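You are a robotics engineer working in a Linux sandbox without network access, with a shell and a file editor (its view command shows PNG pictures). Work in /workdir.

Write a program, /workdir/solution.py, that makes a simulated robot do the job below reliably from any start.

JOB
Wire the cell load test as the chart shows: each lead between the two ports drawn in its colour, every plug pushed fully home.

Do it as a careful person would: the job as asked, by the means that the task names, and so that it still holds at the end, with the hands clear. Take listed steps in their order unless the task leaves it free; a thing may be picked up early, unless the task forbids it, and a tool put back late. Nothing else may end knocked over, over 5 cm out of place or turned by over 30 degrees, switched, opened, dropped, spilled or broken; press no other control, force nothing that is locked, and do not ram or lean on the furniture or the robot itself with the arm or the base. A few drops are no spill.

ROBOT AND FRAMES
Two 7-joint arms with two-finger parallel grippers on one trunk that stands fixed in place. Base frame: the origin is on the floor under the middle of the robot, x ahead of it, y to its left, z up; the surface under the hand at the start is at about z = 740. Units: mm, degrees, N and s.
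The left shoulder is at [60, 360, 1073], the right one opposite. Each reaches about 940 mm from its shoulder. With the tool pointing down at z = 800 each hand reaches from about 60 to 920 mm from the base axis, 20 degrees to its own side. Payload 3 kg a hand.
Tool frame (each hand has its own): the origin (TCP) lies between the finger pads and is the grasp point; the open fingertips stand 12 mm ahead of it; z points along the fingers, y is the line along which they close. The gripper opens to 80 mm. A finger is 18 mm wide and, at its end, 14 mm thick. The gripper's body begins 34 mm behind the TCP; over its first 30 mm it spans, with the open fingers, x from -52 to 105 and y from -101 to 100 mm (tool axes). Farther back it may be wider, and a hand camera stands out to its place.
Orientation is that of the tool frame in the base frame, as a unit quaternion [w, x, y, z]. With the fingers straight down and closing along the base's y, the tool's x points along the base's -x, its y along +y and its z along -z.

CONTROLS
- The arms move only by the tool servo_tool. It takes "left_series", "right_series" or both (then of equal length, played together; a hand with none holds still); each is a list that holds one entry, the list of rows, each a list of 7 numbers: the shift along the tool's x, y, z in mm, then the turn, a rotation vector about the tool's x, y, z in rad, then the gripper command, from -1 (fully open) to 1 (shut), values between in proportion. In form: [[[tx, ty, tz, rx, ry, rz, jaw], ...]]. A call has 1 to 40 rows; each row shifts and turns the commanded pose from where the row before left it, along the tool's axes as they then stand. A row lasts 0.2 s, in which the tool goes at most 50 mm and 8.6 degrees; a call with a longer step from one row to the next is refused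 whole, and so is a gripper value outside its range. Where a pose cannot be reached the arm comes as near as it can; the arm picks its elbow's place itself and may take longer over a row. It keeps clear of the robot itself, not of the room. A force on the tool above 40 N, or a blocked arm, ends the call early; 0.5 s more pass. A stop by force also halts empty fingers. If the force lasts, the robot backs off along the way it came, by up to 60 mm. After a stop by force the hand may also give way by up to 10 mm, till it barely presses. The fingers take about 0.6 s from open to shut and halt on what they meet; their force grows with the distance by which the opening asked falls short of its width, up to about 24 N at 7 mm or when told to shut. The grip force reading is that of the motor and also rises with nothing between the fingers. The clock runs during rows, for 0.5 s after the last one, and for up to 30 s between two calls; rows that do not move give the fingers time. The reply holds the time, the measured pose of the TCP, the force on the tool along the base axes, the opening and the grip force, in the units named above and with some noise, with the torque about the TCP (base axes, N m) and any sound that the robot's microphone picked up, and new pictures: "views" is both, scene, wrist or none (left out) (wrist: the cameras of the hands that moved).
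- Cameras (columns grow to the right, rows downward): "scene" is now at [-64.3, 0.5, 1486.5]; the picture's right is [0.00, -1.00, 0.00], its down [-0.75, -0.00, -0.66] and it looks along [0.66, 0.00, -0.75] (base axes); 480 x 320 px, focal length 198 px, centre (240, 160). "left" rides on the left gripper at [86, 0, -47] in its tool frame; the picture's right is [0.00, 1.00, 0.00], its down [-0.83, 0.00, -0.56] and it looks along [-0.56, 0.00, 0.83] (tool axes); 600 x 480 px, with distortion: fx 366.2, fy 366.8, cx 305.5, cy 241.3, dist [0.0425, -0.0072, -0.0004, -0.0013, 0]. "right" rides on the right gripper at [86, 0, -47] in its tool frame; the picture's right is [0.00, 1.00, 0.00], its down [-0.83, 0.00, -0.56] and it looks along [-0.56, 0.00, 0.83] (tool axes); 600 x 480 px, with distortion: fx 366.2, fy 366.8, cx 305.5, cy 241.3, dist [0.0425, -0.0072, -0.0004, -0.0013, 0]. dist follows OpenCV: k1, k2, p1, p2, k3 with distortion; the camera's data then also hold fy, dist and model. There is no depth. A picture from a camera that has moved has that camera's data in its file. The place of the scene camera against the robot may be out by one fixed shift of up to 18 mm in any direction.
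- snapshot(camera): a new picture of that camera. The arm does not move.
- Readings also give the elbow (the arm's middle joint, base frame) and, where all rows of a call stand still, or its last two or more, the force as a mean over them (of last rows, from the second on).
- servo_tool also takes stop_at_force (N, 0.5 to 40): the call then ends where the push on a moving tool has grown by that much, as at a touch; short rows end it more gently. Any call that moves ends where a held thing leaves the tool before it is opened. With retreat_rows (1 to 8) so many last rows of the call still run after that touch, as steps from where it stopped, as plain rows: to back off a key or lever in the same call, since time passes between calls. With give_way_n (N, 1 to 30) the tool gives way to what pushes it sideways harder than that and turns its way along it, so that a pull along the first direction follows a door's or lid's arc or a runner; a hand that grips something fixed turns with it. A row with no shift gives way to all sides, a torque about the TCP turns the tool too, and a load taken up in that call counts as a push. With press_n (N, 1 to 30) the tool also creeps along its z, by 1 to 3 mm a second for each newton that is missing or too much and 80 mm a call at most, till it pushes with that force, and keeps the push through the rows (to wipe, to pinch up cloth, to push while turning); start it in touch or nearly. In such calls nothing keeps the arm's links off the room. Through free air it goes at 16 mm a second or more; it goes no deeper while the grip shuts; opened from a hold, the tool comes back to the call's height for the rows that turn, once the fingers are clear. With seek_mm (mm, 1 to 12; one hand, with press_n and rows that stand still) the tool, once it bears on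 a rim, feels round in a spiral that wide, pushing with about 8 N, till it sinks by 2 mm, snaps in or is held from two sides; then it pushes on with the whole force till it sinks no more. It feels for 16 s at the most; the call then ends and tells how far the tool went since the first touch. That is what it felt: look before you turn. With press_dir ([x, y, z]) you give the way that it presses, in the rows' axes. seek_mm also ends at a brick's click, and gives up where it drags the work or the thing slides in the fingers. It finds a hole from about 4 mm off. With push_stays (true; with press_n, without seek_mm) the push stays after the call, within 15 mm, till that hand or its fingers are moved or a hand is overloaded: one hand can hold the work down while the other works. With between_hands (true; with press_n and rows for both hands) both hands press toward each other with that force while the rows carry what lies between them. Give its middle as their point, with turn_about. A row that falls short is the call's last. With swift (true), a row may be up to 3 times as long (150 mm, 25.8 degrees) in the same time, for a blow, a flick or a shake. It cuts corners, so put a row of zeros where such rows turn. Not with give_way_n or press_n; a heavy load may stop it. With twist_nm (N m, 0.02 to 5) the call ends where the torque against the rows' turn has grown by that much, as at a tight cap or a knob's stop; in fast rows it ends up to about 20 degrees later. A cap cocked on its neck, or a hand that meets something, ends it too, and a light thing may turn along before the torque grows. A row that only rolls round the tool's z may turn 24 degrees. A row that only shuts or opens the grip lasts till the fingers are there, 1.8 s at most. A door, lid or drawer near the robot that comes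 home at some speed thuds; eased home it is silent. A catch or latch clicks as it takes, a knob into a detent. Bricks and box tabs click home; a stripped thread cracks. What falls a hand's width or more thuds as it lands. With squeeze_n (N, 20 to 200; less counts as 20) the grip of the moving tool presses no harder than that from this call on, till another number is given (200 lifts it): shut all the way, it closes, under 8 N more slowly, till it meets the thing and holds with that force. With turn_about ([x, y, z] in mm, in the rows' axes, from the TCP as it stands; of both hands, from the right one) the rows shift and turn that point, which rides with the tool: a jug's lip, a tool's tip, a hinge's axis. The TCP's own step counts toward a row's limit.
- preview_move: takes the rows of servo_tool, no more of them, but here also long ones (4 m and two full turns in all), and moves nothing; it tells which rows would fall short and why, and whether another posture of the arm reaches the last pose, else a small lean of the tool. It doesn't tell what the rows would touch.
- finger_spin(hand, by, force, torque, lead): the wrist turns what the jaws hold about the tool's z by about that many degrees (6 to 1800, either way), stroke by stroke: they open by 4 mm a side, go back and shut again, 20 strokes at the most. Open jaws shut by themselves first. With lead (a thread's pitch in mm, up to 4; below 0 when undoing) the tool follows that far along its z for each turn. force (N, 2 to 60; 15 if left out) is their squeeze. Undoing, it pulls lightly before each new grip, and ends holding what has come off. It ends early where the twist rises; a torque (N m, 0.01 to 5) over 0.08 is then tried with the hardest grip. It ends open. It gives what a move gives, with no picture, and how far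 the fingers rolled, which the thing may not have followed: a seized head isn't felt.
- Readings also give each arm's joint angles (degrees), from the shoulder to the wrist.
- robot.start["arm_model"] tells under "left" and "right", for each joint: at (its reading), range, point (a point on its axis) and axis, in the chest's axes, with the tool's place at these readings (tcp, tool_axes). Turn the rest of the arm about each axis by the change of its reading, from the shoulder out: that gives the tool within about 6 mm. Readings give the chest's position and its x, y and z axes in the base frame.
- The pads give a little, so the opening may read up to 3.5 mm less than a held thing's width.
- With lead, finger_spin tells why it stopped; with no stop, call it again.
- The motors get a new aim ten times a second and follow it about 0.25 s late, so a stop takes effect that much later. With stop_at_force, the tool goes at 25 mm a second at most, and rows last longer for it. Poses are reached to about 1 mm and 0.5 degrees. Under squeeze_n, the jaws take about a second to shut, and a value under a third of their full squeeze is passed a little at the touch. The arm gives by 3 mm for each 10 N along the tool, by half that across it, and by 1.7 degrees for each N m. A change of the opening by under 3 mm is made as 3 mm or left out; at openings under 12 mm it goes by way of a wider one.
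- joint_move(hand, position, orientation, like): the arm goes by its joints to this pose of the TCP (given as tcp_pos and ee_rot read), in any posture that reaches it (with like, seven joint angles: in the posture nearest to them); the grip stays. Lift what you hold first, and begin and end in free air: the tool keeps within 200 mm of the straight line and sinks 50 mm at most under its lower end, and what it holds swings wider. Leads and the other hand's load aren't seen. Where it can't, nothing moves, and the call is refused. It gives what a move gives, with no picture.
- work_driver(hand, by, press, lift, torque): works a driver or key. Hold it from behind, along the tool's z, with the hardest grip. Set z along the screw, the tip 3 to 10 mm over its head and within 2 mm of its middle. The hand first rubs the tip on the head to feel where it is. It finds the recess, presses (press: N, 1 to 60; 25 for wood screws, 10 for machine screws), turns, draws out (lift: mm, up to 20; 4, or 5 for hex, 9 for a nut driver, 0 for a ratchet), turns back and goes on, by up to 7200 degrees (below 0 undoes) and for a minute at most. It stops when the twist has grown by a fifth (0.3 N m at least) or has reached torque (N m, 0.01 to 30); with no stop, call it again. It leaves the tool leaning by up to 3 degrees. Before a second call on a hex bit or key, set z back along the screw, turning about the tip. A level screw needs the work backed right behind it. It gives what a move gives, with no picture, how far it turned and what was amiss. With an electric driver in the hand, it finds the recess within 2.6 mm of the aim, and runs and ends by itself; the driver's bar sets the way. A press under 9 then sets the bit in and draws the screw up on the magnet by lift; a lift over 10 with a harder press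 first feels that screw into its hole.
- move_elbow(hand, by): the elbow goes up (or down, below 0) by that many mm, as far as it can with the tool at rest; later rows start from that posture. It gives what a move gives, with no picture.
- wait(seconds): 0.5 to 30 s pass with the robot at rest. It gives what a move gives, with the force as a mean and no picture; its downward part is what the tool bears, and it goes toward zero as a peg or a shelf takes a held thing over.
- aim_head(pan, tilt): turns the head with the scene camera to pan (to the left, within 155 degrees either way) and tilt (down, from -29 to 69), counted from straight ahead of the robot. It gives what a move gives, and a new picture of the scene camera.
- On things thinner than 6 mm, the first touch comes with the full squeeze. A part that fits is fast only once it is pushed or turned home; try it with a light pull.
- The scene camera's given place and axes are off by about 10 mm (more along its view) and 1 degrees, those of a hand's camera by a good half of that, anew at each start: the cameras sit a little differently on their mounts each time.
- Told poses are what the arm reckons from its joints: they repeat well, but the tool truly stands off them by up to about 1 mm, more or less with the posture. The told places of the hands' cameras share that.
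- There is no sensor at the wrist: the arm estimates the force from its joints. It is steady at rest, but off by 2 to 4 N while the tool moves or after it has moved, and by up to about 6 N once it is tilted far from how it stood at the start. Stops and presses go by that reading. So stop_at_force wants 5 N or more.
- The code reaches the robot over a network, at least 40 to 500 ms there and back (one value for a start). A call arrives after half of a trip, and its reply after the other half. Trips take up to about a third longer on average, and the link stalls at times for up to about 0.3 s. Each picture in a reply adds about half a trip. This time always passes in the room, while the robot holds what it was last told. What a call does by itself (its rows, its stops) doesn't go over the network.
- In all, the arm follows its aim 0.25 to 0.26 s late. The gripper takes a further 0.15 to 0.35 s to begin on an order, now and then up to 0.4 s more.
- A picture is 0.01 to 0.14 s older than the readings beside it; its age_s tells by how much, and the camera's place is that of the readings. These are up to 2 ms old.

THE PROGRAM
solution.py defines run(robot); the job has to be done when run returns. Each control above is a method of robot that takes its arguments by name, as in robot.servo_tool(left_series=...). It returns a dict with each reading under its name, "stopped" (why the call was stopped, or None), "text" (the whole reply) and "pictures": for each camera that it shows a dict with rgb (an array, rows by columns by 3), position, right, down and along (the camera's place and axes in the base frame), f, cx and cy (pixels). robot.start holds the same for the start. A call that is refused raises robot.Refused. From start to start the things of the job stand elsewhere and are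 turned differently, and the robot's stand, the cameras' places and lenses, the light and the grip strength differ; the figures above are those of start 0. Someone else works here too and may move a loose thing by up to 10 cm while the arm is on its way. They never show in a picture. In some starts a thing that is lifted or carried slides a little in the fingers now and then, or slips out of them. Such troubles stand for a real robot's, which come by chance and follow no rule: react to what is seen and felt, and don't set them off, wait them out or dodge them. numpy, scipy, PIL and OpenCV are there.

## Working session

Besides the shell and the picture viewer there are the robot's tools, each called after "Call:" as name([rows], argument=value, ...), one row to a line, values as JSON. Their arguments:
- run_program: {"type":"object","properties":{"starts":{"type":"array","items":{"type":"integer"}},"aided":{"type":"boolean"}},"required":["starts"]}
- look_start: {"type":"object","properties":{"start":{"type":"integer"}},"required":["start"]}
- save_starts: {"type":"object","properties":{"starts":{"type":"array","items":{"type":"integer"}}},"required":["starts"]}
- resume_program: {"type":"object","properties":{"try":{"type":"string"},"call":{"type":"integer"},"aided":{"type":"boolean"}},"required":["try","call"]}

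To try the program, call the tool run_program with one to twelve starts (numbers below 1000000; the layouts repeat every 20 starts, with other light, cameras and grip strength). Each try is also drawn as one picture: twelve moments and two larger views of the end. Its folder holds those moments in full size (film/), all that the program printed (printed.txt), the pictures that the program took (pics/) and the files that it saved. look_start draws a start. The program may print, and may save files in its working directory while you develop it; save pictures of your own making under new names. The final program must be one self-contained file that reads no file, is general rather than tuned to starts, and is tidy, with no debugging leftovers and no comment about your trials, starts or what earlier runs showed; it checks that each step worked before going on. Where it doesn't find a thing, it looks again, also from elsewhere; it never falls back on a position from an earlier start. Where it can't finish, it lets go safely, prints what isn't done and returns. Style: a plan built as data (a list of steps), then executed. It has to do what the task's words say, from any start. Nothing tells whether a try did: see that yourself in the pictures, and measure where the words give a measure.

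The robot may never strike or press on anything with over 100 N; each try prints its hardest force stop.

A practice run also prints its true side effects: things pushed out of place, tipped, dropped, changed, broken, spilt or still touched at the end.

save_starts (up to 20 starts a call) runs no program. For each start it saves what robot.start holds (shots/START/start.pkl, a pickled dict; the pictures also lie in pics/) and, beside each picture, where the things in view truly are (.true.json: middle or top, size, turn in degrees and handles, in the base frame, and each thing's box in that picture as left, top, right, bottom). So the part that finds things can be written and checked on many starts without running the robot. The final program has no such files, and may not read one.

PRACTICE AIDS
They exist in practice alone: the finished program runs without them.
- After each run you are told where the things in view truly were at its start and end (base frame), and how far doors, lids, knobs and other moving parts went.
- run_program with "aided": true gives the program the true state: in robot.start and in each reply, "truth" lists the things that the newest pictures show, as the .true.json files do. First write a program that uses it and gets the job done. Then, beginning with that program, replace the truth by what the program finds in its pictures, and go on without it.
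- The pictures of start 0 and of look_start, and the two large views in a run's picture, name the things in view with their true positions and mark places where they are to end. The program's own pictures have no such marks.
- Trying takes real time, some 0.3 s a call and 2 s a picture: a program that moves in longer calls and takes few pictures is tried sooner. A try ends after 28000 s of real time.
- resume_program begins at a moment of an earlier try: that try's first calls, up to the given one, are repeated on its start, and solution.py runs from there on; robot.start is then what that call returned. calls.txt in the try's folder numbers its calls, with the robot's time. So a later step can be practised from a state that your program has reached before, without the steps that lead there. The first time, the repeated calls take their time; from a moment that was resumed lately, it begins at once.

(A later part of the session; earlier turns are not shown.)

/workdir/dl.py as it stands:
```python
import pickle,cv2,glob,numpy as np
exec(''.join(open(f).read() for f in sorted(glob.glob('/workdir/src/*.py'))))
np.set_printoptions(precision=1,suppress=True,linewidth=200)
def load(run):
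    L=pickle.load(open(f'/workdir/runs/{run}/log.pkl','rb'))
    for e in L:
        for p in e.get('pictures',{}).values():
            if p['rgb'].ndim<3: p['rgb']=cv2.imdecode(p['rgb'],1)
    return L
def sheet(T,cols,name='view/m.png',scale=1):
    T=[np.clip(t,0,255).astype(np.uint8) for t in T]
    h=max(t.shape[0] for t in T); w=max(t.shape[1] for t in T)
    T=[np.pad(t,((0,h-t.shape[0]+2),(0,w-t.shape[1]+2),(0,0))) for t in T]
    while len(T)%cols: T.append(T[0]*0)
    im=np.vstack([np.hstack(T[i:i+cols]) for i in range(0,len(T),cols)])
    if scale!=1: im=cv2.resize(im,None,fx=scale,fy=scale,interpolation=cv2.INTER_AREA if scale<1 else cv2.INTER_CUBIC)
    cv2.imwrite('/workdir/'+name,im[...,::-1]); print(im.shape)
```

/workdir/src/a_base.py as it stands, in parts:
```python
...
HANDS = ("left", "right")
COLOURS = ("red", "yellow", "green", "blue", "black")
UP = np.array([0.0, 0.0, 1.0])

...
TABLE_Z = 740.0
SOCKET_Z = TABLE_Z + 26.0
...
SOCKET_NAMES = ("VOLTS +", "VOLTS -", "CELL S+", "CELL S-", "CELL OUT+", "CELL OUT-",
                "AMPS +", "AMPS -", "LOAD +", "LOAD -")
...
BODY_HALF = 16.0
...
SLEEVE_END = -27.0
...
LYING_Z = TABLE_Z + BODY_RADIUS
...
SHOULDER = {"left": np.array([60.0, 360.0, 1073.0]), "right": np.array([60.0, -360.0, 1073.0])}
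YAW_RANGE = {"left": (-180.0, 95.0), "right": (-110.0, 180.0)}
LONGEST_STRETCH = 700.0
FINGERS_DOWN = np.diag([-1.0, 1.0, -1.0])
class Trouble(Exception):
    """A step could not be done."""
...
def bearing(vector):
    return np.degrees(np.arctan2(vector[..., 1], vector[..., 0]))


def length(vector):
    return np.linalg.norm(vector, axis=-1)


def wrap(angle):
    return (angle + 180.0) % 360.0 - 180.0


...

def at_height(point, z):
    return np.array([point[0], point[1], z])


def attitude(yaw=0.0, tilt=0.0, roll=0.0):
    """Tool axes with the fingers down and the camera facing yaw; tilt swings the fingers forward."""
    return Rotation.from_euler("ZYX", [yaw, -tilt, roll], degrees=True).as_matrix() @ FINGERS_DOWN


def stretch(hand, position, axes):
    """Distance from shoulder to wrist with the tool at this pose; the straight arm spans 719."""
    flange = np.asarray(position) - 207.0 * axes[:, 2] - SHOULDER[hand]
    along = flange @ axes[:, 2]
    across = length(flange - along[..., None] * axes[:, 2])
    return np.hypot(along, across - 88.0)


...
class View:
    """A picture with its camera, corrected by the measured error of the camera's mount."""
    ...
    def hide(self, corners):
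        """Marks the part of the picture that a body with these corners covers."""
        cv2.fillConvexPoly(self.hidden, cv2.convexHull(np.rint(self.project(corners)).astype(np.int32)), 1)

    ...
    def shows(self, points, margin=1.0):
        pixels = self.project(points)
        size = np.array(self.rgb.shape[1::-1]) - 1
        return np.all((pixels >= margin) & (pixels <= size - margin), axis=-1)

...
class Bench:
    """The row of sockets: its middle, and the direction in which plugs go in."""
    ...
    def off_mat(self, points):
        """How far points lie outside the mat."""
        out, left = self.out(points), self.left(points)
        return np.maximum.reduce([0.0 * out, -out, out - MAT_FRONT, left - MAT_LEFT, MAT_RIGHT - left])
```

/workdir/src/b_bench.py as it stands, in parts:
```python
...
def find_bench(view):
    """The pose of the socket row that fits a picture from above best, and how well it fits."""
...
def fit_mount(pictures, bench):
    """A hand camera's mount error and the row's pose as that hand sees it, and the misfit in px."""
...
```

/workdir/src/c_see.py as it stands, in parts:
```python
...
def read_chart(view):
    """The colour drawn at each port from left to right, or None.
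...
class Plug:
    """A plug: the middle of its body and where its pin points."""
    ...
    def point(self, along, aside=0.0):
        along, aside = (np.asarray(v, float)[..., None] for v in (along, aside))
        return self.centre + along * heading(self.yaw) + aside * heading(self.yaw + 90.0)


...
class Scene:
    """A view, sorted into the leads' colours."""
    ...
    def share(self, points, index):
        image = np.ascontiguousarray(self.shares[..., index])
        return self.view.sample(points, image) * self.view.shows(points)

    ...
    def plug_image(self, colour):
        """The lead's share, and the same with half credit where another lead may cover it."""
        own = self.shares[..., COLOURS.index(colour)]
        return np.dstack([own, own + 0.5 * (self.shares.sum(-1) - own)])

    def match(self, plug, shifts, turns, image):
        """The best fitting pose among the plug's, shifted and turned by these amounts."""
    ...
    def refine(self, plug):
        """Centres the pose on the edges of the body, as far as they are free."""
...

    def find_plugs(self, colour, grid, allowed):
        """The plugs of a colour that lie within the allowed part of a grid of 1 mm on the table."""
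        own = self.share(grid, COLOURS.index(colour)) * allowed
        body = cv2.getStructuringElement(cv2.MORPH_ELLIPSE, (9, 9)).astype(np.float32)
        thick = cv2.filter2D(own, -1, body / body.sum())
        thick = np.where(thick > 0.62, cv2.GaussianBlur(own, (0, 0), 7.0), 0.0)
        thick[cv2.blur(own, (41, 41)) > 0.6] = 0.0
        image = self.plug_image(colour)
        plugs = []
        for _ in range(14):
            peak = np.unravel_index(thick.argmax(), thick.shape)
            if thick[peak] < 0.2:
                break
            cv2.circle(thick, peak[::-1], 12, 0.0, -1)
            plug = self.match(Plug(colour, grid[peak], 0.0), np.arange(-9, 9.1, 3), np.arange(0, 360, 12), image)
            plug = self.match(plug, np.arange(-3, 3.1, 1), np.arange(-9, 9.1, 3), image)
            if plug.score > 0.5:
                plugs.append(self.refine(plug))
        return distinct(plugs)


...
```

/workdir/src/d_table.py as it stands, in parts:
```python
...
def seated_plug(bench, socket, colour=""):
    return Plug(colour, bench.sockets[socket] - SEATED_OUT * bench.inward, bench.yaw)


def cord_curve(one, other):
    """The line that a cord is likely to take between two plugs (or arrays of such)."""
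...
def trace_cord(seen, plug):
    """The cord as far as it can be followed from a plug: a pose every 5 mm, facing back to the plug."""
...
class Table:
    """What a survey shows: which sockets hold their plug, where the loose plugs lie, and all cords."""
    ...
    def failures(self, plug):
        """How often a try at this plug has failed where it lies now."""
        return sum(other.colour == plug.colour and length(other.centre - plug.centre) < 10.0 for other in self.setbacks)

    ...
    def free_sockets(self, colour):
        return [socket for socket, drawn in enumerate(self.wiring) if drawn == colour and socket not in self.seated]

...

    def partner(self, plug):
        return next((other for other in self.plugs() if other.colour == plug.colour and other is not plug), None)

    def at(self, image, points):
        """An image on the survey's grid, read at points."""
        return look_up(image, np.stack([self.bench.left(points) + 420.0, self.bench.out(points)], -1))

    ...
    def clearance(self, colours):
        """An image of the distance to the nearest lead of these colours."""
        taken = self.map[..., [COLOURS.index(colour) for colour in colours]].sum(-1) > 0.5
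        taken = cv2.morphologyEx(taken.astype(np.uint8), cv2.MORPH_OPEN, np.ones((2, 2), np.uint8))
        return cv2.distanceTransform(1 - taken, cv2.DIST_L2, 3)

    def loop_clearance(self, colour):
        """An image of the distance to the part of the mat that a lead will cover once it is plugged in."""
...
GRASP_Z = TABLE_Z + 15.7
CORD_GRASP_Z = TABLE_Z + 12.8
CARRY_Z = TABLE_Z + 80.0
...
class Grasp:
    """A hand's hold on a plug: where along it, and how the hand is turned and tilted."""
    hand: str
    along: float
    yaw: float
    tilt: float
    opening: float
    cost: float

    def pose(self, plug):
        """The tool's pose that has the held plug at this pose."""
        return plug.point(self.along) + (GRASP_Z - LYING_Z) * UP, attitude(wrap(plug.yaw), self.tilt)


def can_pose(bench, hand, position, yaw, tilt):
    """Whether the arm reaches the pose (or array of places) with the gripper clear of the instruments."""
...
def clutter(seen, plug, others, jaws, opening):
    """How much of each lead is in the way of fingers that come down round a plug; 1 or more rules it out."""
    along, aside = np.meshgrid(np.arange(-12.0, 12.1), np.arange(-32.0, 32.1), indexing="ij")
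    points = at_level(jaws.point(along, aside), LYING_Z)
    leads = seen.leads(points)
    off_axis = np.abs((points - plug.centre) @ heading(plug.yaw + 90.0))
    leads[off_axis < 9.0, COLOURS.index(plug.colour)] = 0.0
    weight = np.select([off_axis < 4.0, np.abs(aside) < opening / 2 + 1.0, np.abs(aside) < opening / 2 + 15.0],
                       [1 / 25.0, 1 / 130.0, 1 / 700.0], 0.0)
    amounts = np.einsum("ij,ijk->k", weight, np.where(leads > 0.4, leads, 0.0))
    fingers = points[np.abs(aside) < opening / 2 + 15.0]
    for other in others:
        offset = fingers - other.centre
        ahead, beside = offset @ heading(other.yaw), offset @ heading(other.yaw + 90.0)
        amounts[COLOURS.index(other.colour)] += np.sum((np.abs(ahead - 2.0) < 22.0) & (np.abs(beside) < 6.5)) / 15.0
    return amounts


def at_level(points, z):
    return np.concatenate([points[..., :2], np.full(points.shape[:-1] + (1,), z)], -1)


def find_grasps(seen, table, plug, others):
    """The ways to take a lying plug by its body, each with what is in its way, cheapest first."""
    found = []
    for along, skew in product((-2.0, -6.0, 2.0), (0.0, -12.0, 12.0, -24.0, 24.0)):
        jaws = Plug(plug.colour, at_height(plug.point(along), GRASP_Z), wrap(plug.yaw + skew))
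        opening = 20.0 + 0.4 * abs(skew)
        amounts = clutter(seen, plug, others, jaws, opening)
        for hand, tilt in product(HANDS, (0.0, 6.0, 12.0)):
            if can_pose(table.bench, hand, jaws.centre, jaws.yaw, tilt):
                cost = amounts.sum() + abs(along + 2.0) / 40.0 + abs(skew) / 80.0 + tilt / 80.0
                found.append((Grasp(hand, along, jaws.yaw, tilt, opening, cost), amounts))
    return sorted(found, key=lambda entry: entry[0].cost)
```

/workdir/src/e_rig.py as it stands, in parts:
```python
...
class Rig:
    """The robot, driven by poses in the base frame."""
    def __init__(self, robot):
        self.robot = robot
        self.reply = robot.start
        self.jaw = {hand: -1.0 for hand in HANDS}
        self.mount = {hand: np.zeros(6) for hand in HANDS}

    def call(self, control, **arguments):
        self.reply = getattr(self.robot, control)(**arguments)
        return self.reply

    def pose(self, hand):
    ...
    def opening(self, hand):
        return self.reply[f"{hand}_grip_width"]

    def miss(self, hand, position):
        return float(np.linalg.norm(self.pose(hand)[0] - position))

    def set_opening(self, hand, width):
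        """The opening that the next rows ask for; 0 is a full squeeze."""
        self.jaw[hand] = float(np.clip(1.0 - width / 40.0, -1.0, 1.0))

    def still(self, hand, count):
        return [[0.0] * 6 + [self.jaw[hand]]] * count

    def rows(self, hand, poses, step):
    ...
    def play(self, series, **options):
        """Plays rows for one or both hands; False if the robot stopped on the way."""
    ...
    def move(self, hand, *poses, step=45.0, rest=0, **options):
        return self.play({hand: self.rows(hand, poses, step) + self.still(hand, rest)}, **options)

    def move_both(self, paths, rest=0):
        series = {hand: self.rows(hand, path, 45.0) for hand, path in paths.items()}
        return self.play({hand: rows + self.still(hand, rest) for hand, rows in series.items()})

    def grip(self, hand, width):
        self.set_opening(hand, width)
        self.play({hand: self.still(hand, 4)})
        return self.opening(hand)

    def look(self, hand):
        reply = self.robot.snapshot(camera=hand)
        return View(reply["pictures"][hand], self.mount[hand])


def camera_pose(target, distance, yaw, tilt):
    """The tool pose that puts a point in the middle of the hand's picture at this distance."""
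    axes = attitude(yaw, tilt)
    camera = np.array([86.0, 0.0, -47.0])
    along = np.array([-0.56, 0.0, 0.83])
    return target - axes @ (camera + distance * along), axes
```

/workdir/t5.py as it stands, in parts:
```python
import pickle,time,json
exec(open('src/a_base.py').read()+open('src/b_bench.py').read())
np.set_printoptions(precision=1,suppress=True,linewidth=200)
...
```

View /workdir/view/m.png

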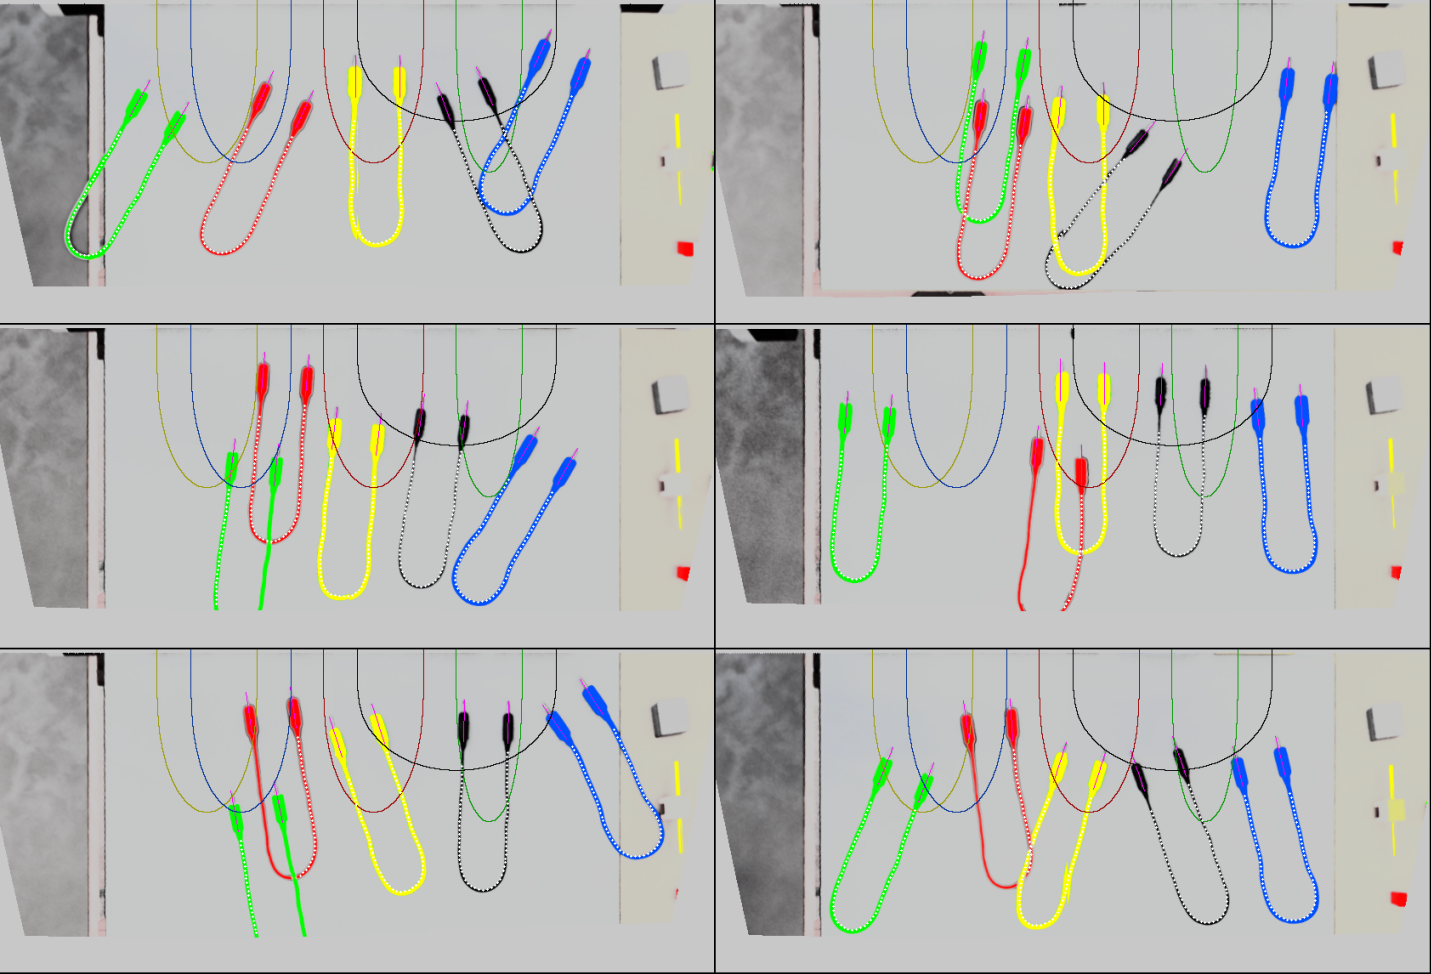

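```bash
cd /workdir && python3 - <<'E'
a=open('src/a_base.py').read()
a=a.replace('''YAW_RANGE = {"left": (-180.0, 95.0), "right": (-110.0, 180.0)}''','''YAW_RANGE = {"left": (-172.0, 95.0), "right": (-110.0, 172.0)}''')
a=a.replace('''def at_height(point, z):
    return np.array([point[0], point[1], z])
''','''def at_height(points, z):
    return np.asarray(points, float) * [1.0, 1.0, 0.0] + z * UP
''')
a=a.replace('''UP = np.array''','''SIDE = {"left": 1.0, "right": -1.0}
OTHER = {"left": "right", "right": "left"}
UP = np.array''')
open('src/a_base.py','w').write(a)
d=open('src/d_table.py').read()
d=d.replace('''def at_level(points, z):
    return np.concatenate([points[..., :2], np.full(points.shape[:-1] + (1,), z)], -1)


''','').replace('at_level','at_height')
d=d.replace('''    cost: float

    def pose(self, plug):
        """The tool's pose that has the held plug at this pose."""
        return plug.point(self.along) + (GRASP_Z - LYING_Z) * UP, attitude(wrap(plug.yaw), self.tilt)
''','''    clutter: np.ndarray
    cost: float

    def place(self, plug):
        """Where the tool is when it holds the plug at this pose."""
        return plug.point(self.along) + (GRASP_Z - LYING_Z) * UP

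    def reaches(self, bench, plug):
        return can_pose(bench, self.hand, self.place(plug), plug.yaw, self.tilt)
''')
d=d.replace('''def find_grasps(seen, table, plug, others):
    """The ways to take a lying plug by its body, each with what is in its way, cheapest first."""
''','''def find_grasps(seen, bench, plug, others):
    """The ways to take a lying plug by its body, cheapest first."""
''').replace("can_pose(table.bench, hand, jaws","can_pose(bench, hand, jaws").replace("found.append((Grasp(hand, along, jaws.yaw, tilt, opening, cost), amounts))","found.append(Grasp(hand, along, jaws.yaw, tilt, opening, amounts, cost + stretch(hand, jaws.centre, FINGERS_DOWN) / 1e4))").replace("key=lambda entry: entry[0].cost","key=lambda grasp: grasp.cost")
d=d.replace('''    def partner(self, plug):
        return next((other for other in self.plugs() if other.colour == plug.colour and other is not plug), None)
''','''    def others(self, plug):
        return [other for other in self.plugs() if other is not plug]

    def partner(self, plug):
        return next((other for other in self.others(plug) if other.colour == plug.colour), None)

    def missing(self):
        return [colour for colour in COLOURS if len(self.loose[colour]) < len(self.free_sockets(colour))]
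''')
open('src/d_table.py','w').write(d)
e=open('src/e_rig.py').read()
e=e.replace('''        self.mount = {hand: np.zeros(6) for hand in HANDS}
''','''        self.mount = {hand: np.zeros(6) for hand in HANDS}
        self.heard = ""
''').replace('''        self.reply = getattr(self.robot, control)(**arguments)
''','''        self.reply = getattr(self.robot, control)(**arguments)
        self.heard += str(self.reply.get("heard") or "")
''').replace('''        return View(reply["pictures"][hand], self.mount[hand])
''','''        view = View(reply["pictures"][hand], self.mount[hand])
        position, axes = self.pose(hand)
        half = self.opening(hand) / 2
        for side in (-1.0, 1.0):
            corners = [(x, side * (half + y), z) for z, thick in ((14.0, 17.0), (-34.0, 32.0))
                       for x in (-13.0, 13.0) for y in (-1.5, thick)]
            view.hide(position + np.array(corners) @ axes.T)
        return view
''')
open('src/e_rig.py','w').write(e)
E
cat > src/d_z_plan.py <<'E'


# ---------------------------------------------------------------- planning

SLACK_REACH = 310.0     # two plugs of a lead can be this far apart without dragging each other
LOOP_MARGIN = 20.0      # a loose plug has to lie this far from where a finished lead will hang


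@dataclass
class Step:
    """One thing to do: the Job's method of that name, called with these arguments."""
    action: str
    arguments: tuple = ()
    cost: float = 0.0


def ramp(value, start, end):
    """0 at start and before, 1 at end and beyond."""
    return np.clip((value - start) / (end - start), 0.0, 1.0)


def haul_cost(plug, goal, partner):
    """What it costs to take a plug to a goal (or an array of goals), given where the lead's other plug is."""
    cost = length(goal.centre - plug.centre) / 1500.0 + np.abs(goal.yaw - plug.yaw) / 900.0
    if partner is None:
        return cost
    bend = cord_curve(plug, partner)[10]
    start = bearing(plug.centre - bend)
    swing, to_partner = (wrap(bearing(other.centre - bend) - start) for other in (goal, partner))
    passes_partner = (swing * to_partner > 0) & (np.abs(swing) > abs(to_partner))
    return cost + 0.8 * passes_partner + np.maximum(length(goal.centre - partner.centre) - SLACK_REACH, 0.0) / 120.0


class Planner:
    """Orders the work so that no finished lead comes to lie on a plug that is still loose."""

    def __init__(self, table):
        self.table, self.bench = table, table.bench
        self.unfinished = [colour for colour in COLOURS if table.loose[colour]]
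        self.loops = {colour: table.loop_clearance(colour) for colour in self.unfinished}
        loose = [plug for colour in self.unfinished for plug in table.loose[colour]]
        self.grasps = {plug: find_grasps(table, self.bench, plug, table.others(plug)) for plug in loose}
        self.direct = {(plug, socket): [grasp for grasp in self.grasps[plug]
                                        if grasp.reaches(self.bench, seated_plug(self.bench, socket))]
                       for plug in loose for socket in table.free_sockets(plug.colour)}
        self.intrudes = {(plug, colour): self.loop_distance(plug, colour) < LOOP_MARGIN
                         for plug in loose for colour in self.unfinished}
        self.pairs = {colour: self.pair_up(colour) for colour in self.unfinished}

    def loop_distance(self, plug, colour):
        return np.minimum(*(self.table.at(self.loops[colour], plug.point(along)) for along in (-12.0, 20.0)))

    def pair_up(self, colour):
        """A lead's loose plugs in their best order, each with its socket and the cost of getting there."""
        plugs, options = self.table.loose[colour], []
        for order, sockets in product(permutations(plugs), permutations(self.table.free_sockets(colour), len(plugs))):
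            partner, pairs = self.table.partner(order[0]), []
            for plug, socket in zip(order, sockets):
                goal = seated_plug(self.bench, socket)
                pairs.append((plug, socket, float(haul_cost(plug, goal, partner))))
                partner = goal
            options.append(pairs)
        return min(options, key=lambda pairs: sum(cost for _, _, cost in pairs))

    def free(self, plug, grasps, gone):
        """The grasps that nothing hinders once the leads of these colours are out of the way."""
        staying = np.array([colour not in gone for colour in COLOURS])
        return [grasp for grasp in grasps if grasp.clutter @ staying < 1.0 and self.table.failures(plug) < 2]

    def steps_for(self, order):
        steps, shifted = [], set()

        def shift(plug, socket, gone):
            """Lays a plug where it is out of the way of the leads that are finished before its own."""
            grasps = self.free(plug, self.grasps[plug], gone)
            if not grasps:
                steps.append(Step("draw_out", (plug,), 2.0))
            steps.append(Step("shift", (plug, socket, grasps, order[len(gone):order.index(plug.colour)]), 1.0))
            shifted.add(plug)

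        for index, colour in enumerate(order):
            gone = order[:index]
            for later in order[index + 1:]:
                for plug, socket, _ in self.pairs[later]:
                    if plug not in shifted and self.intrudes[plug, colour]:
                        shift(plug, socket, gone)
            for plug, socket, cost in self.pairs[colour]:
                grasps = self.free(plug, self.direct[plug, socket], gone)
                if plug not in shifted and not grasps:
                    shift(plug, socket, gone)
                waiting = 0.2 * index * (len(self.table.free_sockets(colour)) == 1)
                steps.append(Step("plug_in", (plug, socket, grasps), waiting + (0.0 if plug in shifted else cost)))
        return steps

    def plan(self):
        """The cheapest list of steps that finishes all leads in sight."""
        return min((self.steps_for(order) for order in permutations(self.unfinished)),
                   key=lambda steps: sum(step.cost for step in steps) + 0.05 * sum(step.action != "plug_in" for step in steps[:1]))

    def choose_spot(self, plug, socket, grasp, before):
        """Where to lay a plug: with room round it, within reach of its socket and outside these leads' loops."""
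        table, bench = self.table, self.bench
        places = bench.place(*np.meshgrid(np.arange(75.0, 300.0, 12.0), np.arange(-276.0, 290.0, 12.0)), LYING_Z).reshape(-1, 3)
        partner, goal = table.partner(plug), seated_plug(bench, socket)
        room = table.clearance([colour for colour in COLOURS if colour != plug.colour])
        strangers = np.array([other.centre for colour in COLOURS if colour != plug.colour
                              for other in table.loose[colour]] + [goal.centre + 1e3 * UP])
        ends = [seated_plug(bench, other).centre for other in table.free_sockets(plug.colour)]
        best = (np.inf, None)
        for yaw in bench.yaw + np.arange(-90.0, 90.1, 22.5):
            spots = Plug(plug.colour, places, yaw)
            direct = np.any([can_pose(bench, hand, grasp.place(spots), yaw, 6.0)
                             & can_pose(bench, hand, grasp.place(goal), goal.yaw, 6.0) for hand in HANDS], axis=0)
            cost = haul_cost(plug, spots, partner) + 2.0 * ~direct + np.where(grasp.reaches(bench, spots), 0.0, np.inf)
            cost += 2.0 * ramp(np.min([table.at(room, spots.point(along)) for along in (-14.0, 0.0, 14.0)], axis=0), 22.0, 4.0)
            cost += 0.7 * ramp(np.min([table.at(room, spots.point(along)) for along in (-26.0, 28.0)], axis=0), 10.0, 2.0)
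            cost += sum(2.0 * ramp(self.loop_distance(spots, colour), LOOP_MARGIN + 20.0, LOOP_MARGIN) for colour in before)
            cost += sum(np.maximum(length(places - end) - SLACK_REACH + 60.0, 0.0) for end in ends) / 400.0
            cost += 0.6 * ramp(bench.out(places), 255.0, 300.0) + 2.0 * ramp(length(places - plug.centre), 25.0, 10.0)
            if partner is not None:
                cord = cord_curve(spots, partner)
                cost += 2.0 * ramp(length(places - partner.centre), 60.0, 35.0)
                cost += 2.0 * ramp(length(cord[:, :-4] - partner.centre).min(1), 30.0, 10.0)
                cost += 2.0 * ramp(length(cord[:, 4:] - places[:, None]).min(1), 30.0, 10.0)
                cost += 1.5 * ramp(length(cord[:, :, None] - strangers).min(1), 45.0, 15.0).sum(1)
                cost += bench.off_mat(cord).max(1) / 70.0 + ramp(bench.out(cord[:, :-3]).min(1), 60.0, 20.0)
            index = int(cost.argmin())
            if cost[index] < best[0]:
                best = (cost[index], Plug(plug.colour, places[index], yaw))
        if best[1] is None:
            raise Trouble(f"no place to lay the {plug.colour} plug")
        return best[1]

    def choose_cord_hold(self, plug):
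        """A hold on a hindered plug's cord, and the pull that brings the plug to a free place."""
        table, bench = self.table, self.bench
        trail = trace_cord(table, plug)
        best = (np.inf, None)
        for index, hold in enumerate(trail[2:34], 2):
            hindrance = clutter(table, hold, table.others(plug), hold, 24.0).sum()
            travel = 5.0 * index - SLEEVE_END
            end = hold.point(-travel)
            for hand, yaw in product(HANDS, (hold.yaw, wrap(hold.yaw + 180.0))):
                if all(can_pose(bench, hand, at_height(point, CORD_GRASP_Z), yaw, 0.0) for point in (hold.centre, end)):
                    cost = (3.0 * hindrance + travel / 100.0 + abs(yaw) / 400.0 + 2.0 * table.failures(hold)
                            + (bench.off_mat(hold.centre) + bench.off_mat(end)) / 15.0
                            + stretch(hand, hold.centre, FINGERS_DOWN) / 1e4)
                    if cost < best[0]:
                        best = (cost, (hand, replace(hold, yaw=yaw), end))
        if best[1] is None:
            raise Trouble(f"no hold on the {plug.colour} cord")
        return best[1]
E
cat > src/f_job.py <<'E'


# ---------------------------------------------------------------- doing the job

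MOST_MOVES = 60
HELD_WIDTH = (10.0, 12.8)
APPROACH = 27.0

# Views of the socket row for a camera's calibration: offset to the hand's side, distance, yaw, tilt.
CALIBRATION_VIEWS = ((170, 230, 0, 30), (120, 190, -35, 12), (60, 170, 0, 0), (120, 190, 35, 12),
                     (40, 220, 0, 30), (170, 160, 0, 5), (100, 190, -20, 30), (100, 190, 20, 0))
# Views of the mat: the point looked at (out, to the hand's side), distance, tilt.
SURVEY_VIEWS = ((150, 150, 350, -20), (210, 190, 330, -30), (90, 140, 280, -8))


class Job:
    """The steps that a plan is made of."""

    def __init__(self, robot):
        self.rig = Rig(robot)
        self.bench = None
        self.rows = {}
        self.wiring = None
        self.plugged = set()
        self.unsure = set()
        self.setbacks = []
        self.planner = None

    def do(self, step):
        getattr(self, step.action)(*step.arguments)

    # -- getting ready

    def locate_bench(self):
        rig, best = self.rig, (None, 0.0)
        for x, y in ((500.0, -35.0), (560.0, -120.0), (540.0, 60.0), (450.0, -35.0)):
            rig.move_both({hand: [(np.array([x, y + 165.0 * SIDE[hand], 1060.0]), attitude())] for hand in HANDS}, rest=1)
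            best = max([best] + [find_bench(rig.look(hand)) for hand in HANDS], key=lambda found: found[1])
            if best[1] > 6.5:
                break
        if best[1] < 4.5:
            raise Trouble("the instruments were not found")
        self.bench = best[0]

    def park(self, hand):
        self.rig.move(hand, (np.array([420.0, 430.0 * SIDE[hand], 1050.0]), attitude()))

    def calibrate(self, hand):
        """Measures the camera's mount, and the socket row as this hand will meet it."""
        self.park(OTHER[hand])
        pictures = []
        for shift in (0.0, 45.0):
            for left, distance, yaw, tilt in CALIBRATION_VIEWS:
                target = self.bench.place(0.0, SIDE[hand] * (left + shift), SOCKET_Z)
                self.rig.move(hand, camera_pose(target, distance, self.bench.yaw + yaw, tilt), rest=1)
                pictures.append(self.rig.look(hand).picture)
            try:
                self.rig.mount[hand], self.rows[hand], misfit = fit_mount(pictures, self.bench)
            except Trouble:
                continue
            if misfit < 0.7:
                self.bench = self.rows[hand]
                self.park(hand)
                return
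        raise Trouble(f"the {hand} camera could not be calibrated")

    def study_chart(self):
        """Reads the chart until two views agree."""
        readings = []
        for hand, distance, left in product(HANDS, (400.0, 360.0), (0.0, 30.0)):
            self.park(OTHER[hand])
            target = self.bench.place(-190.0, SIDE[hand] * left, 900.0)
            self.rig.move(hand, camera_pose(target, distance, self.bench.yaw, 35.0), rest=1)
            reading = read_chart(self.rig.look(hand))
            if reading is not None and reading in readings:
                self.wiring = reading
                self.park(hand)
                return
            readings.append(reading)
        raise Trouble("the chart could not be read")

    # -- looking at the leads

    def survey(self):
        """Looks at the mat with both hands, and again from elsewhere while a plug is missing."""
        scenes = []
        for out, left, distance, tilt in SURVEY_VIEWS:
            for hand in sorted(HANDS, key=lambda hand: self.rig.pose(hand)[0][2]):
                target = self.bench.place(out, SIDE[hand] * left, TABLE_Z)
                self.rig.move(hand, camera_pose(target, distance, self.bench.yaw, tilt), rest=1)
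            scenes += [Scene(self.rig.look(hand)) for hand in HANDS]
            table = Table(scenes, self.bench, self.wiring, self.plugged, self.setbacks)
            if not table.missing():
                break
        self.plugged = set(table.seated)
        self.planner = Planner(table)
        return table

    def inspect(self, sockets):
        """Looks closely at plugs in their sockets; gives those that are not fully home."""
        proud = []
        for hand in HANDS:
            for pair in range(0, len(SOCKET_NAMES), 2):
                middle = self.rows[hand].sockets[pair:pair + 2].mean(0) - 20.0 * self.bench.inward
                nearest = min(HANDS, key=lambda other: stretch(other, middle, FINGERS_DOWN))
                if hand == nearest and {pair, pair + 1} & set(sockets):
                    self.park(OTHER[hand])
                    self.rig.move(hand, camera_pose(middle, 150.0, self.bench.yaw, 0.0), rest=1)
                    scene = Scene(self.rig.look(hand))
                    proud += [socket for socket in (pair, pair + 1) if socket in sockets
                              and not scene.stands_out(seated_plug(self.rows[hand], socket, self.wiring[socket])) < 2.5]
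        return proud

    # -- handling a plug

    def reach_down(self, hand, position, axes):
        """Lowers the open fingers onto a place, feeling for anything in the way."""
        rig, above = self.rig, (position + 30.0 * UP, axes)
        rig.move(hand, above, step=25.0, rest=1)
        if rig.miss(hand, above[0]) > 3.0 or rig.turn_miss(hand, axes) > 3.0:
            raise Trouble("the hand does not get there")
        if not rig.move(hand, (position, axes), step=5.0, rest=1, stop_at_force=8.0) or rig.miss(hand, position) > 2.0:
            raise Trouble("something is in the way of the fingers")

    def let_go(self, hand, width=21.0):
        """Opens the fingers a little and lifts them clear."""
        self.rig.grip(hand, width)
        position, axes = self.rig.pose(hand)
        self.rig.move(hand, (at_height(position, max(position[2], CARRY_Z + 20.0)), axes), step=15.0)

    def holding(self, hand):
        return self.rig.jaw[hand] == 1.0 and HELD_WIDTH[0] < self.rig.opening(hand) < HELD_WIDTH[1]

    def pick_up(self, plug, grasps):
        """Takes a plug after a last close look; gives the grasp and the pose in which the plug lay."""
        rig, first = self.rig, grasps[0]
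        hand = first.hand
        self.park(OTHER[hand])
        rig.set_opening(hand, first.opening)
        rig.move(hand, (at_height(plug.point(first.along), CARRY_Z), attitude(first.yaw, first.tilt)), rest=1)
        scene = Scene(rig.look(hand))
        found = scene.locate(plug)
        if found is None:
            raise Trouble(f"the {plug.colour} plug is not where it was seen")
        tilts = {grasp.tilt for grasp in grasps if grasp.hand == hand}
        grasp = next((grasp for grasp in find_grasps(scene, self.bench, found, self.planner.table.others(plug))
                      if grasp.hand == hand and grasp.tilt in tilts), None)
        if grasp is None or grasp.clutter.sum() > 1.5:
            raise Trouble(f"no room for the fingers at the {plug.colour} plug")
        rig.set_opening(hand, grasp.opening)
        self.reach_down(hand, grasp.place(found), attitude(grasp.yaw, grasp.tilt))
        rig.grip(hand, 0.0)
        if not self.holding(hand):
            raise Trouble(f"the fingers did not close on the {plug.colour} plug alone")
        return grasp, replace(found, yaw=grasp.yaw)

    def carry(self, grasp, start, goal):
        """Takes the held plug over everything else and lowers it to a goal; False if the cord held it back."""
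        rig, hand = self.rig, grasp.hand
        here, there = rig.pose(hand)[0], grasp.place(goal)
        crest = CARRY_Z + min(40.0, length(there - here) / 6.0)
        path = [(at_height(here, max(here[2], CARRY_Z - 15.0)), start.yaw),
                (at_height((here + there) / 2, crest), (start.yaw + goal.yaw) / 2),
                (at_height(there, CARRY_Z - 5.0), goal.yaw), (there + 12.0 * UP, goal.yaw)]
        done = rig.move(hand, *[(place, attitude(yaw, grasp.tilt)) for place, yaw in path], step=25.0, stop_at_force=9.0)
        if not self.holding(hand):
            raise Trouble(f"the {start.colour} plug slipped out")
        return done and rig.miss(hand, path[-1][0]) < 4.0

    def lay_down(self, grasp, spot):
        self.rig.move(grasp.hand, (grasp.place(spot), attitude(spot.yaw, grasp.tilt)), step=5.0, rest=1, stop_at_force=8.0)
        self.let_go(grasp.hand)

    def haul(self, grasp, start, goal):
        """Carries the held plug to a goal, or else back to where it lay."""
        if not self.carry(grasp, start, goal):
            self.carry(grasp, replace(start, yaw=self.rig.yaw(grasp.hand)), start)
            self.lay_down(grasp, start)
            raise Trouble(f"the {start.colour} lead was held back")

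    def press(self, hand, force, **options):
        """Pushes the held plug toward the panel; True if it was heard to snap home."""
        direction = self.rig.pose(hand)[1].T @ self.bench.inward
        self.rig.play({hand: self.rig.still(hand, 4)}, press_n=force, press_dir=direction.tolist(), **options)
        return "snap" in self.rig.heard

    # -- the moves

    def shift(self, plug, socket, grasps, before):
        spot = self.planner.choose_spot(plug, socket, grasps[0], before)
        grasp, start = self.pick_up(plug, [grasp for grasp in grasps if grasp.reaches(self.bench, spot)])
        self.haul(grasp, start, spot)
        self.lay_down(grasp, spot)

    def plug_in(self, plug, socket, grasps):
        rig = self.rig
        grasp, start = self.pick_up(plug, grasps)
        hand = grasp.hand
        home = seated_plug(self.rows[hand], socket)
        before = replace(home, centre=home.point(-APPROACH))
        axes = attitude(home.yaw, grasp.tilt)
        self.haul(grasp, start, before)
        rig.move(hand, (grasp.place(before), axes), step=6.0, rest=1, stop_at_force=9.0)
        rig.heard = ""
        rig.move(hand, (grasp.place(home), axes), step=4.0, stop_at_force=12.0)
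        snapped = "snap" in rig.heard or self.press(hand, 24.0, seek_mm=5.0)
        short = (grasp.place(home) - rig.pose(hand)[0]) @ self.bench.inward
        if not snapped and short > 9.0:
            rig.move(hand, (grasp.place(before), axes), step=6.0)
            spot = self.planner.choose_spot(plug, socket, grasp, ())
            self.carry(grasp, before, spot)
            self.lay_down(grasp, spot)
            raise Trouble(f"the {plug.colour} plug did not find {SOCKET_NAMES[socket]}")
        if not (snapped or self.press(hand, 30.0)):
            self.unsure.add(socket)
        self.plugged.add(socket)
        self.let_go(hand)

    def push_home(self, socket):
        """Takes a plug that stands out of its socket afresh and pushes it in."""
        hand = min(HANDS, key=lambda hand: stretch(hand, self.bench.sockets[socket], FINGERS_DOWN))
        home = seated_plug(self.rows[hand], socket)
        position, axes = home.point(-7.0) + (GRASP_Z - LYING_Z) * UP, attitude(home.yaw, 6.0)
        self.park(OTHER[hand])
        self.rig.set_opening(hand, 21.0)
        self.rig.move(hand, (at_height(position, CARRY_Z + 20.0), axes))
        self.reach_down(hand, position, axes)
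        self.rig.grip(hand, 0.0)
        if not self.holding(hand):
            raise Trouble(f"no hold on the plug in {SOCKET_NAMES[socket]}")
        self.press(hand, 30.0)
        self.let_go(hand)

    def draw_out(self, plug):
        """Pulls a plug out from under or between other things by its cord."""
        rig = self.rig
        hand, hold, end = self.planner.choose_cord_hold(plug)
        axes = attitude(hold.yaw)
        self.setbacks.append(hold)
        self.park(OTHER[hand])
        rig.set_opening(hand, 16.0)
        rig.move(hand, (at_height(hold.centre, CARRY_Z), axes))
        self.reach_down(hand, at_height(hold.centre, CORD_GRASP_Z), axes)
        if not 0.8 < rig.grip(hand, 0.0) < 5.0:
            raise Trouble(f"the fingers did not close on the {plug.colour} cord alone")
        rig.move(hand, (at_height(hold.centre, CORD_GRASP_Z + 14.0), axes), (at_height(end, CORD_GRASP_Z + 14.0), axes),
                 step=15.0, stop_at_force=8.0)
        self.let_go(hand)

    # -- the whole

    def next_steps(self):
        """The plan for what is left to do, from a fresh look."""
        proud = self.inspect(self.unsure)
        self.unsure = set()
        table = self.survey()
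        steps = [Step("push_home", (socket,)) for socket in proud if socket in table.seated] + self.planner.plan()
        return steps or [Step("push_home", (socket,)) for socket in self.inspect(table.seated)]

    def wire(self):
        """Does the first step of the plan and plans anew, since every move shifts other leads a little."""
        for _ in range(MOST_MOVES):
            steps = self.next_steps()
            if not steps:
                return
            try:
                self.do(steps[0])
            except Trouble as trouble:
                print(f"Trying again: {trouble}.")
                self.setbacks += [argument for argument in steps[0].arguments if isinstance(argument, Plug)]
                self.hands_up()
        raise Trouble("too many moves were needed")

    def hands_up(self):
        for hand in HANDS:
            if self.rig.jaw[hand] == 1.0 or self.rig.pose(hand)[0][2] < CARRY_Z:
                self.let_go(hand)

    def withdraw(self):
        self.hands_up()
        for hand in sorted(HANDS, key=lambda hand: self.rig.pose(hand)[0][2]):
            self.park(hand)


PLAN = [Step("locate_bench"), Step("calibrate", ("right",)), Step("calibrate", ("left",)),
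        Step("study_chart"), Step("wire")]


def run(robot):
    job = Job(robot)
    try:
        for step in PLAN:
            job.do(step)
    except (Trouble, robot.Refused) as trouble:
        print(f"Stopped: {trouble}.")
    job.withdraw()
    undone = [name for socket, name in enumerate(SOCKET_NAMES) if socket not in job.plugged]
    print(f"Not done: {', '.join(undone)}." if undone else "All ten plugs are home as the chart shows.")
E
python3 - <<'E'
c=open('/workdir/src/c_see.py').read()
c=c.replace('''    def find_plugs(self''','''    def locate(self, plug):
        """The exact pose of a plug that is expected about here, or None."""
        image = self.plug_image(plug.colour)
        plug = self.match(plug, np.arange(-10, 10.1, 2), np.arange(-18, 18.1, 6), image)
        plug = self.match(plug, np.arange(-2, 2.1, 1), np.arange(-4, 4.1, 2), image)
        return self.refine(plug) if plug.score > 0.62 else None

    def stands_out(self, plug):
        """How far the rear of a plug's body is behind where it would be at this pose."""
        steps = np.arange(-36.0, -7.9, 0.25)
        flanks = self.share(plug.point(steps[:, None], np.array([-5.2, 5.2])) - 3.0 * UP, COLOURS.index(plug.colour))
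        cover = flanks.mean(1)[::-1]
        return -steps[::-1][np.argmax(cover < 0.5)] - BODY_HALF if cover[0] > 0.5 > cover.min() else np.inf

    def find_plugs(self''')
open('/workdir/src/c_see.py','w').write(c)
e=open('/workdir/src/e_rig.py').read()
e=e.replace('''    def set_opening''','''    def turn_miss(self, hand, axes):
        return float(np.degrees(Rotation.from_matrix(self.pose(hand)[1].T @ axes).magnitude()))

    def yaw(self, hand):
        return float(bearing(-self.pose(hand)[1][:, 0]))

    def set_opening''')
open('/workdir/src/e_rig.py','w').write(e)
E
cat > t9.py <<'E'
from dl import *
import time,cProfile,pstats
W=('yellow','blue','yellow','blue','red','black','red','green','green','black')
pr=cProfile.Profile()
for s in [10,11,12,15,17,18]:
    L=load(f'007_start{s}'); M=L[-1]['mount']; bench=Bench(*L[-1]['bench']['left'])
    pr.enable()
    S=[Scene(View(p,M[h])) for e in L if e['tag']=='survey' and e.get('pictures') for h,p in e['pictures'].items()]
    tb=Table(S,bench,W,[],[]); P=Planner(tb); pl=P.plan()
    print(s,bench.middle,[f'{x.action[:2]} {x.arguments[0].colour[:3]} {x.arguments[1] if len(x.arguments)>1 else ""}' for x in pl],round(sum(x.cost for x in pl),1))
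    x=pl[0]
    if x.action=='shift':
        sp=P.choose_spot(x.arguments[0],x.arguments[1],x.arguments[2][0],x.arguments[3]); print('  ',x.arguments[2][0].hand,bench.out(sp.centre),bench.left(sp.centre),sp.yaw)
    pr.disable()
pstats.Stats(pr).sort_stats('cumtime').print_stats(16)
E
python3 t9.py | cut -c1-260
```

```text
10 [675.3 -38.1 763.9] ['sh red 4', 'sh gre 8', 'sh gre 7', 'pl yel 0', 'pl yel 2', 'pl red 6', 'pl red 4', 'pl blu 3', 'pl blu 1', 'pl bla 5', 'pl bla 9', 'pl gre 8', 'pl gre 7'] 5.4
   left 230.99999999999994 132.0 89.9913738033426
11 [ 775.  -138.1  765.1] ['sh yel 2', 'pl bla 5', 'pl bla 9', 'pl gre 8', 'pl gre 7', 'sh yel 0', 'pl red 6', 'pl red 4', 'pl yel 0', 'pl yel 2', 'pl blu 3', 'pl blu 1'] 5.0
   right 219.0 -72.00000000000004 -44.89959037120591
12 [ 726.4 -136.6  765.6] ['sh yel 2', 'sh blu 3', 'pl bla 9', 'pl bla 5', 'sh yel 0', 'pl red 6', 'pl red 4', 'pl gre 8', 'pl gre 7', 'pl yel 0', 'pl yel 2', 'pl blu 3', 'pl blu 1'] 5.5
   right 231.0 11.999999999999972 -89.83048960278356
15 [724.9  10.8 765. ] ['pl blu 3', 'sh blu 1', 'pl blu 1', 'sh gre 8', 'pl yel 0', 'pl yel 2', 'pl red 6', 'pl red 4', 'pl bla 9', 'pl bla 5', 'pl gre 8', 'pl gre 7'] 3.5
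17 [775.2 -87.3 765. ] ['sh red 4', 'sh gre 7', 'pl yel 0', 'pl yel 2', 'pl red 6', 'pl red 4', 'sh gre 8', 'pl blu 3', 'sh blu 1', 'pl blu 1', 'pl bla 9', 'pl bla 5', 'pl gre 8', 'pl gre 7'] 5.3
   left 243.00000000000003 179.99999999999997 90.03699864907587
18 [676.1 -87.6 764.5] ['sh red 4', 'sh gre 8', 'sh gre 7', 'pl yel 0', 'pl yel 2', 'sh blu 3', 'pl bla 9', 'pl bla 5', 'pl red 6', 'pl red 4', 'pl gre 8', 'pl gre 7', 'pl blu 3', 'pl blu 1'] 5.8
   left 182.99999999999997 95.99999999999999 0.16340714046206056
         8055406 function calls (8055380 primitive calls) in 26.556 seconds

   Ordered by: cumulative time
   List reduced from 345 to 16 due to restriction <16>

   ncalls  tottime  percall  cumtime  percall filename:lineno(function)
        6    0.041    0.007   20.982    3.497 <string>:503(__init__)
       60    0.037    0.001   19.010    0.317 <string>:431(find_plugs)
     1054    0.415    0.000   15.114    0.014 <string>:384(match)
    49482    9.043    0.000   10.817    0.000 <string>:118(project)
    24741    1.123    0.000    9.520    0.000 <string>:135(shows)
    24741    0.053    0.000    6.874    0.000 <string>:140(sample)
     5230    0.051    0.000    4.444    0.001 <string>:372(share)
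   104275    4.226    0.000    4.226    0.000 {method 'reduce' of 'numpy.ufunc' objects}
      914    0.006    0.000    2.928    0.003 <string>:376(leads)
        6    0.006    0.001    2.670    0.445 <string>:682(__init__)
    36603    1.827    0.000    2.567    0.000 <string>:343(point)
      500    0.044    0.000    1.902    0.004 <string>:399(refine)
   602864    0.143    0.000    1.708    0.000 {built-in method builtins.sum}
       60    0.015    0.000    1.671    0.028 <string>:634(find_grasps)
```

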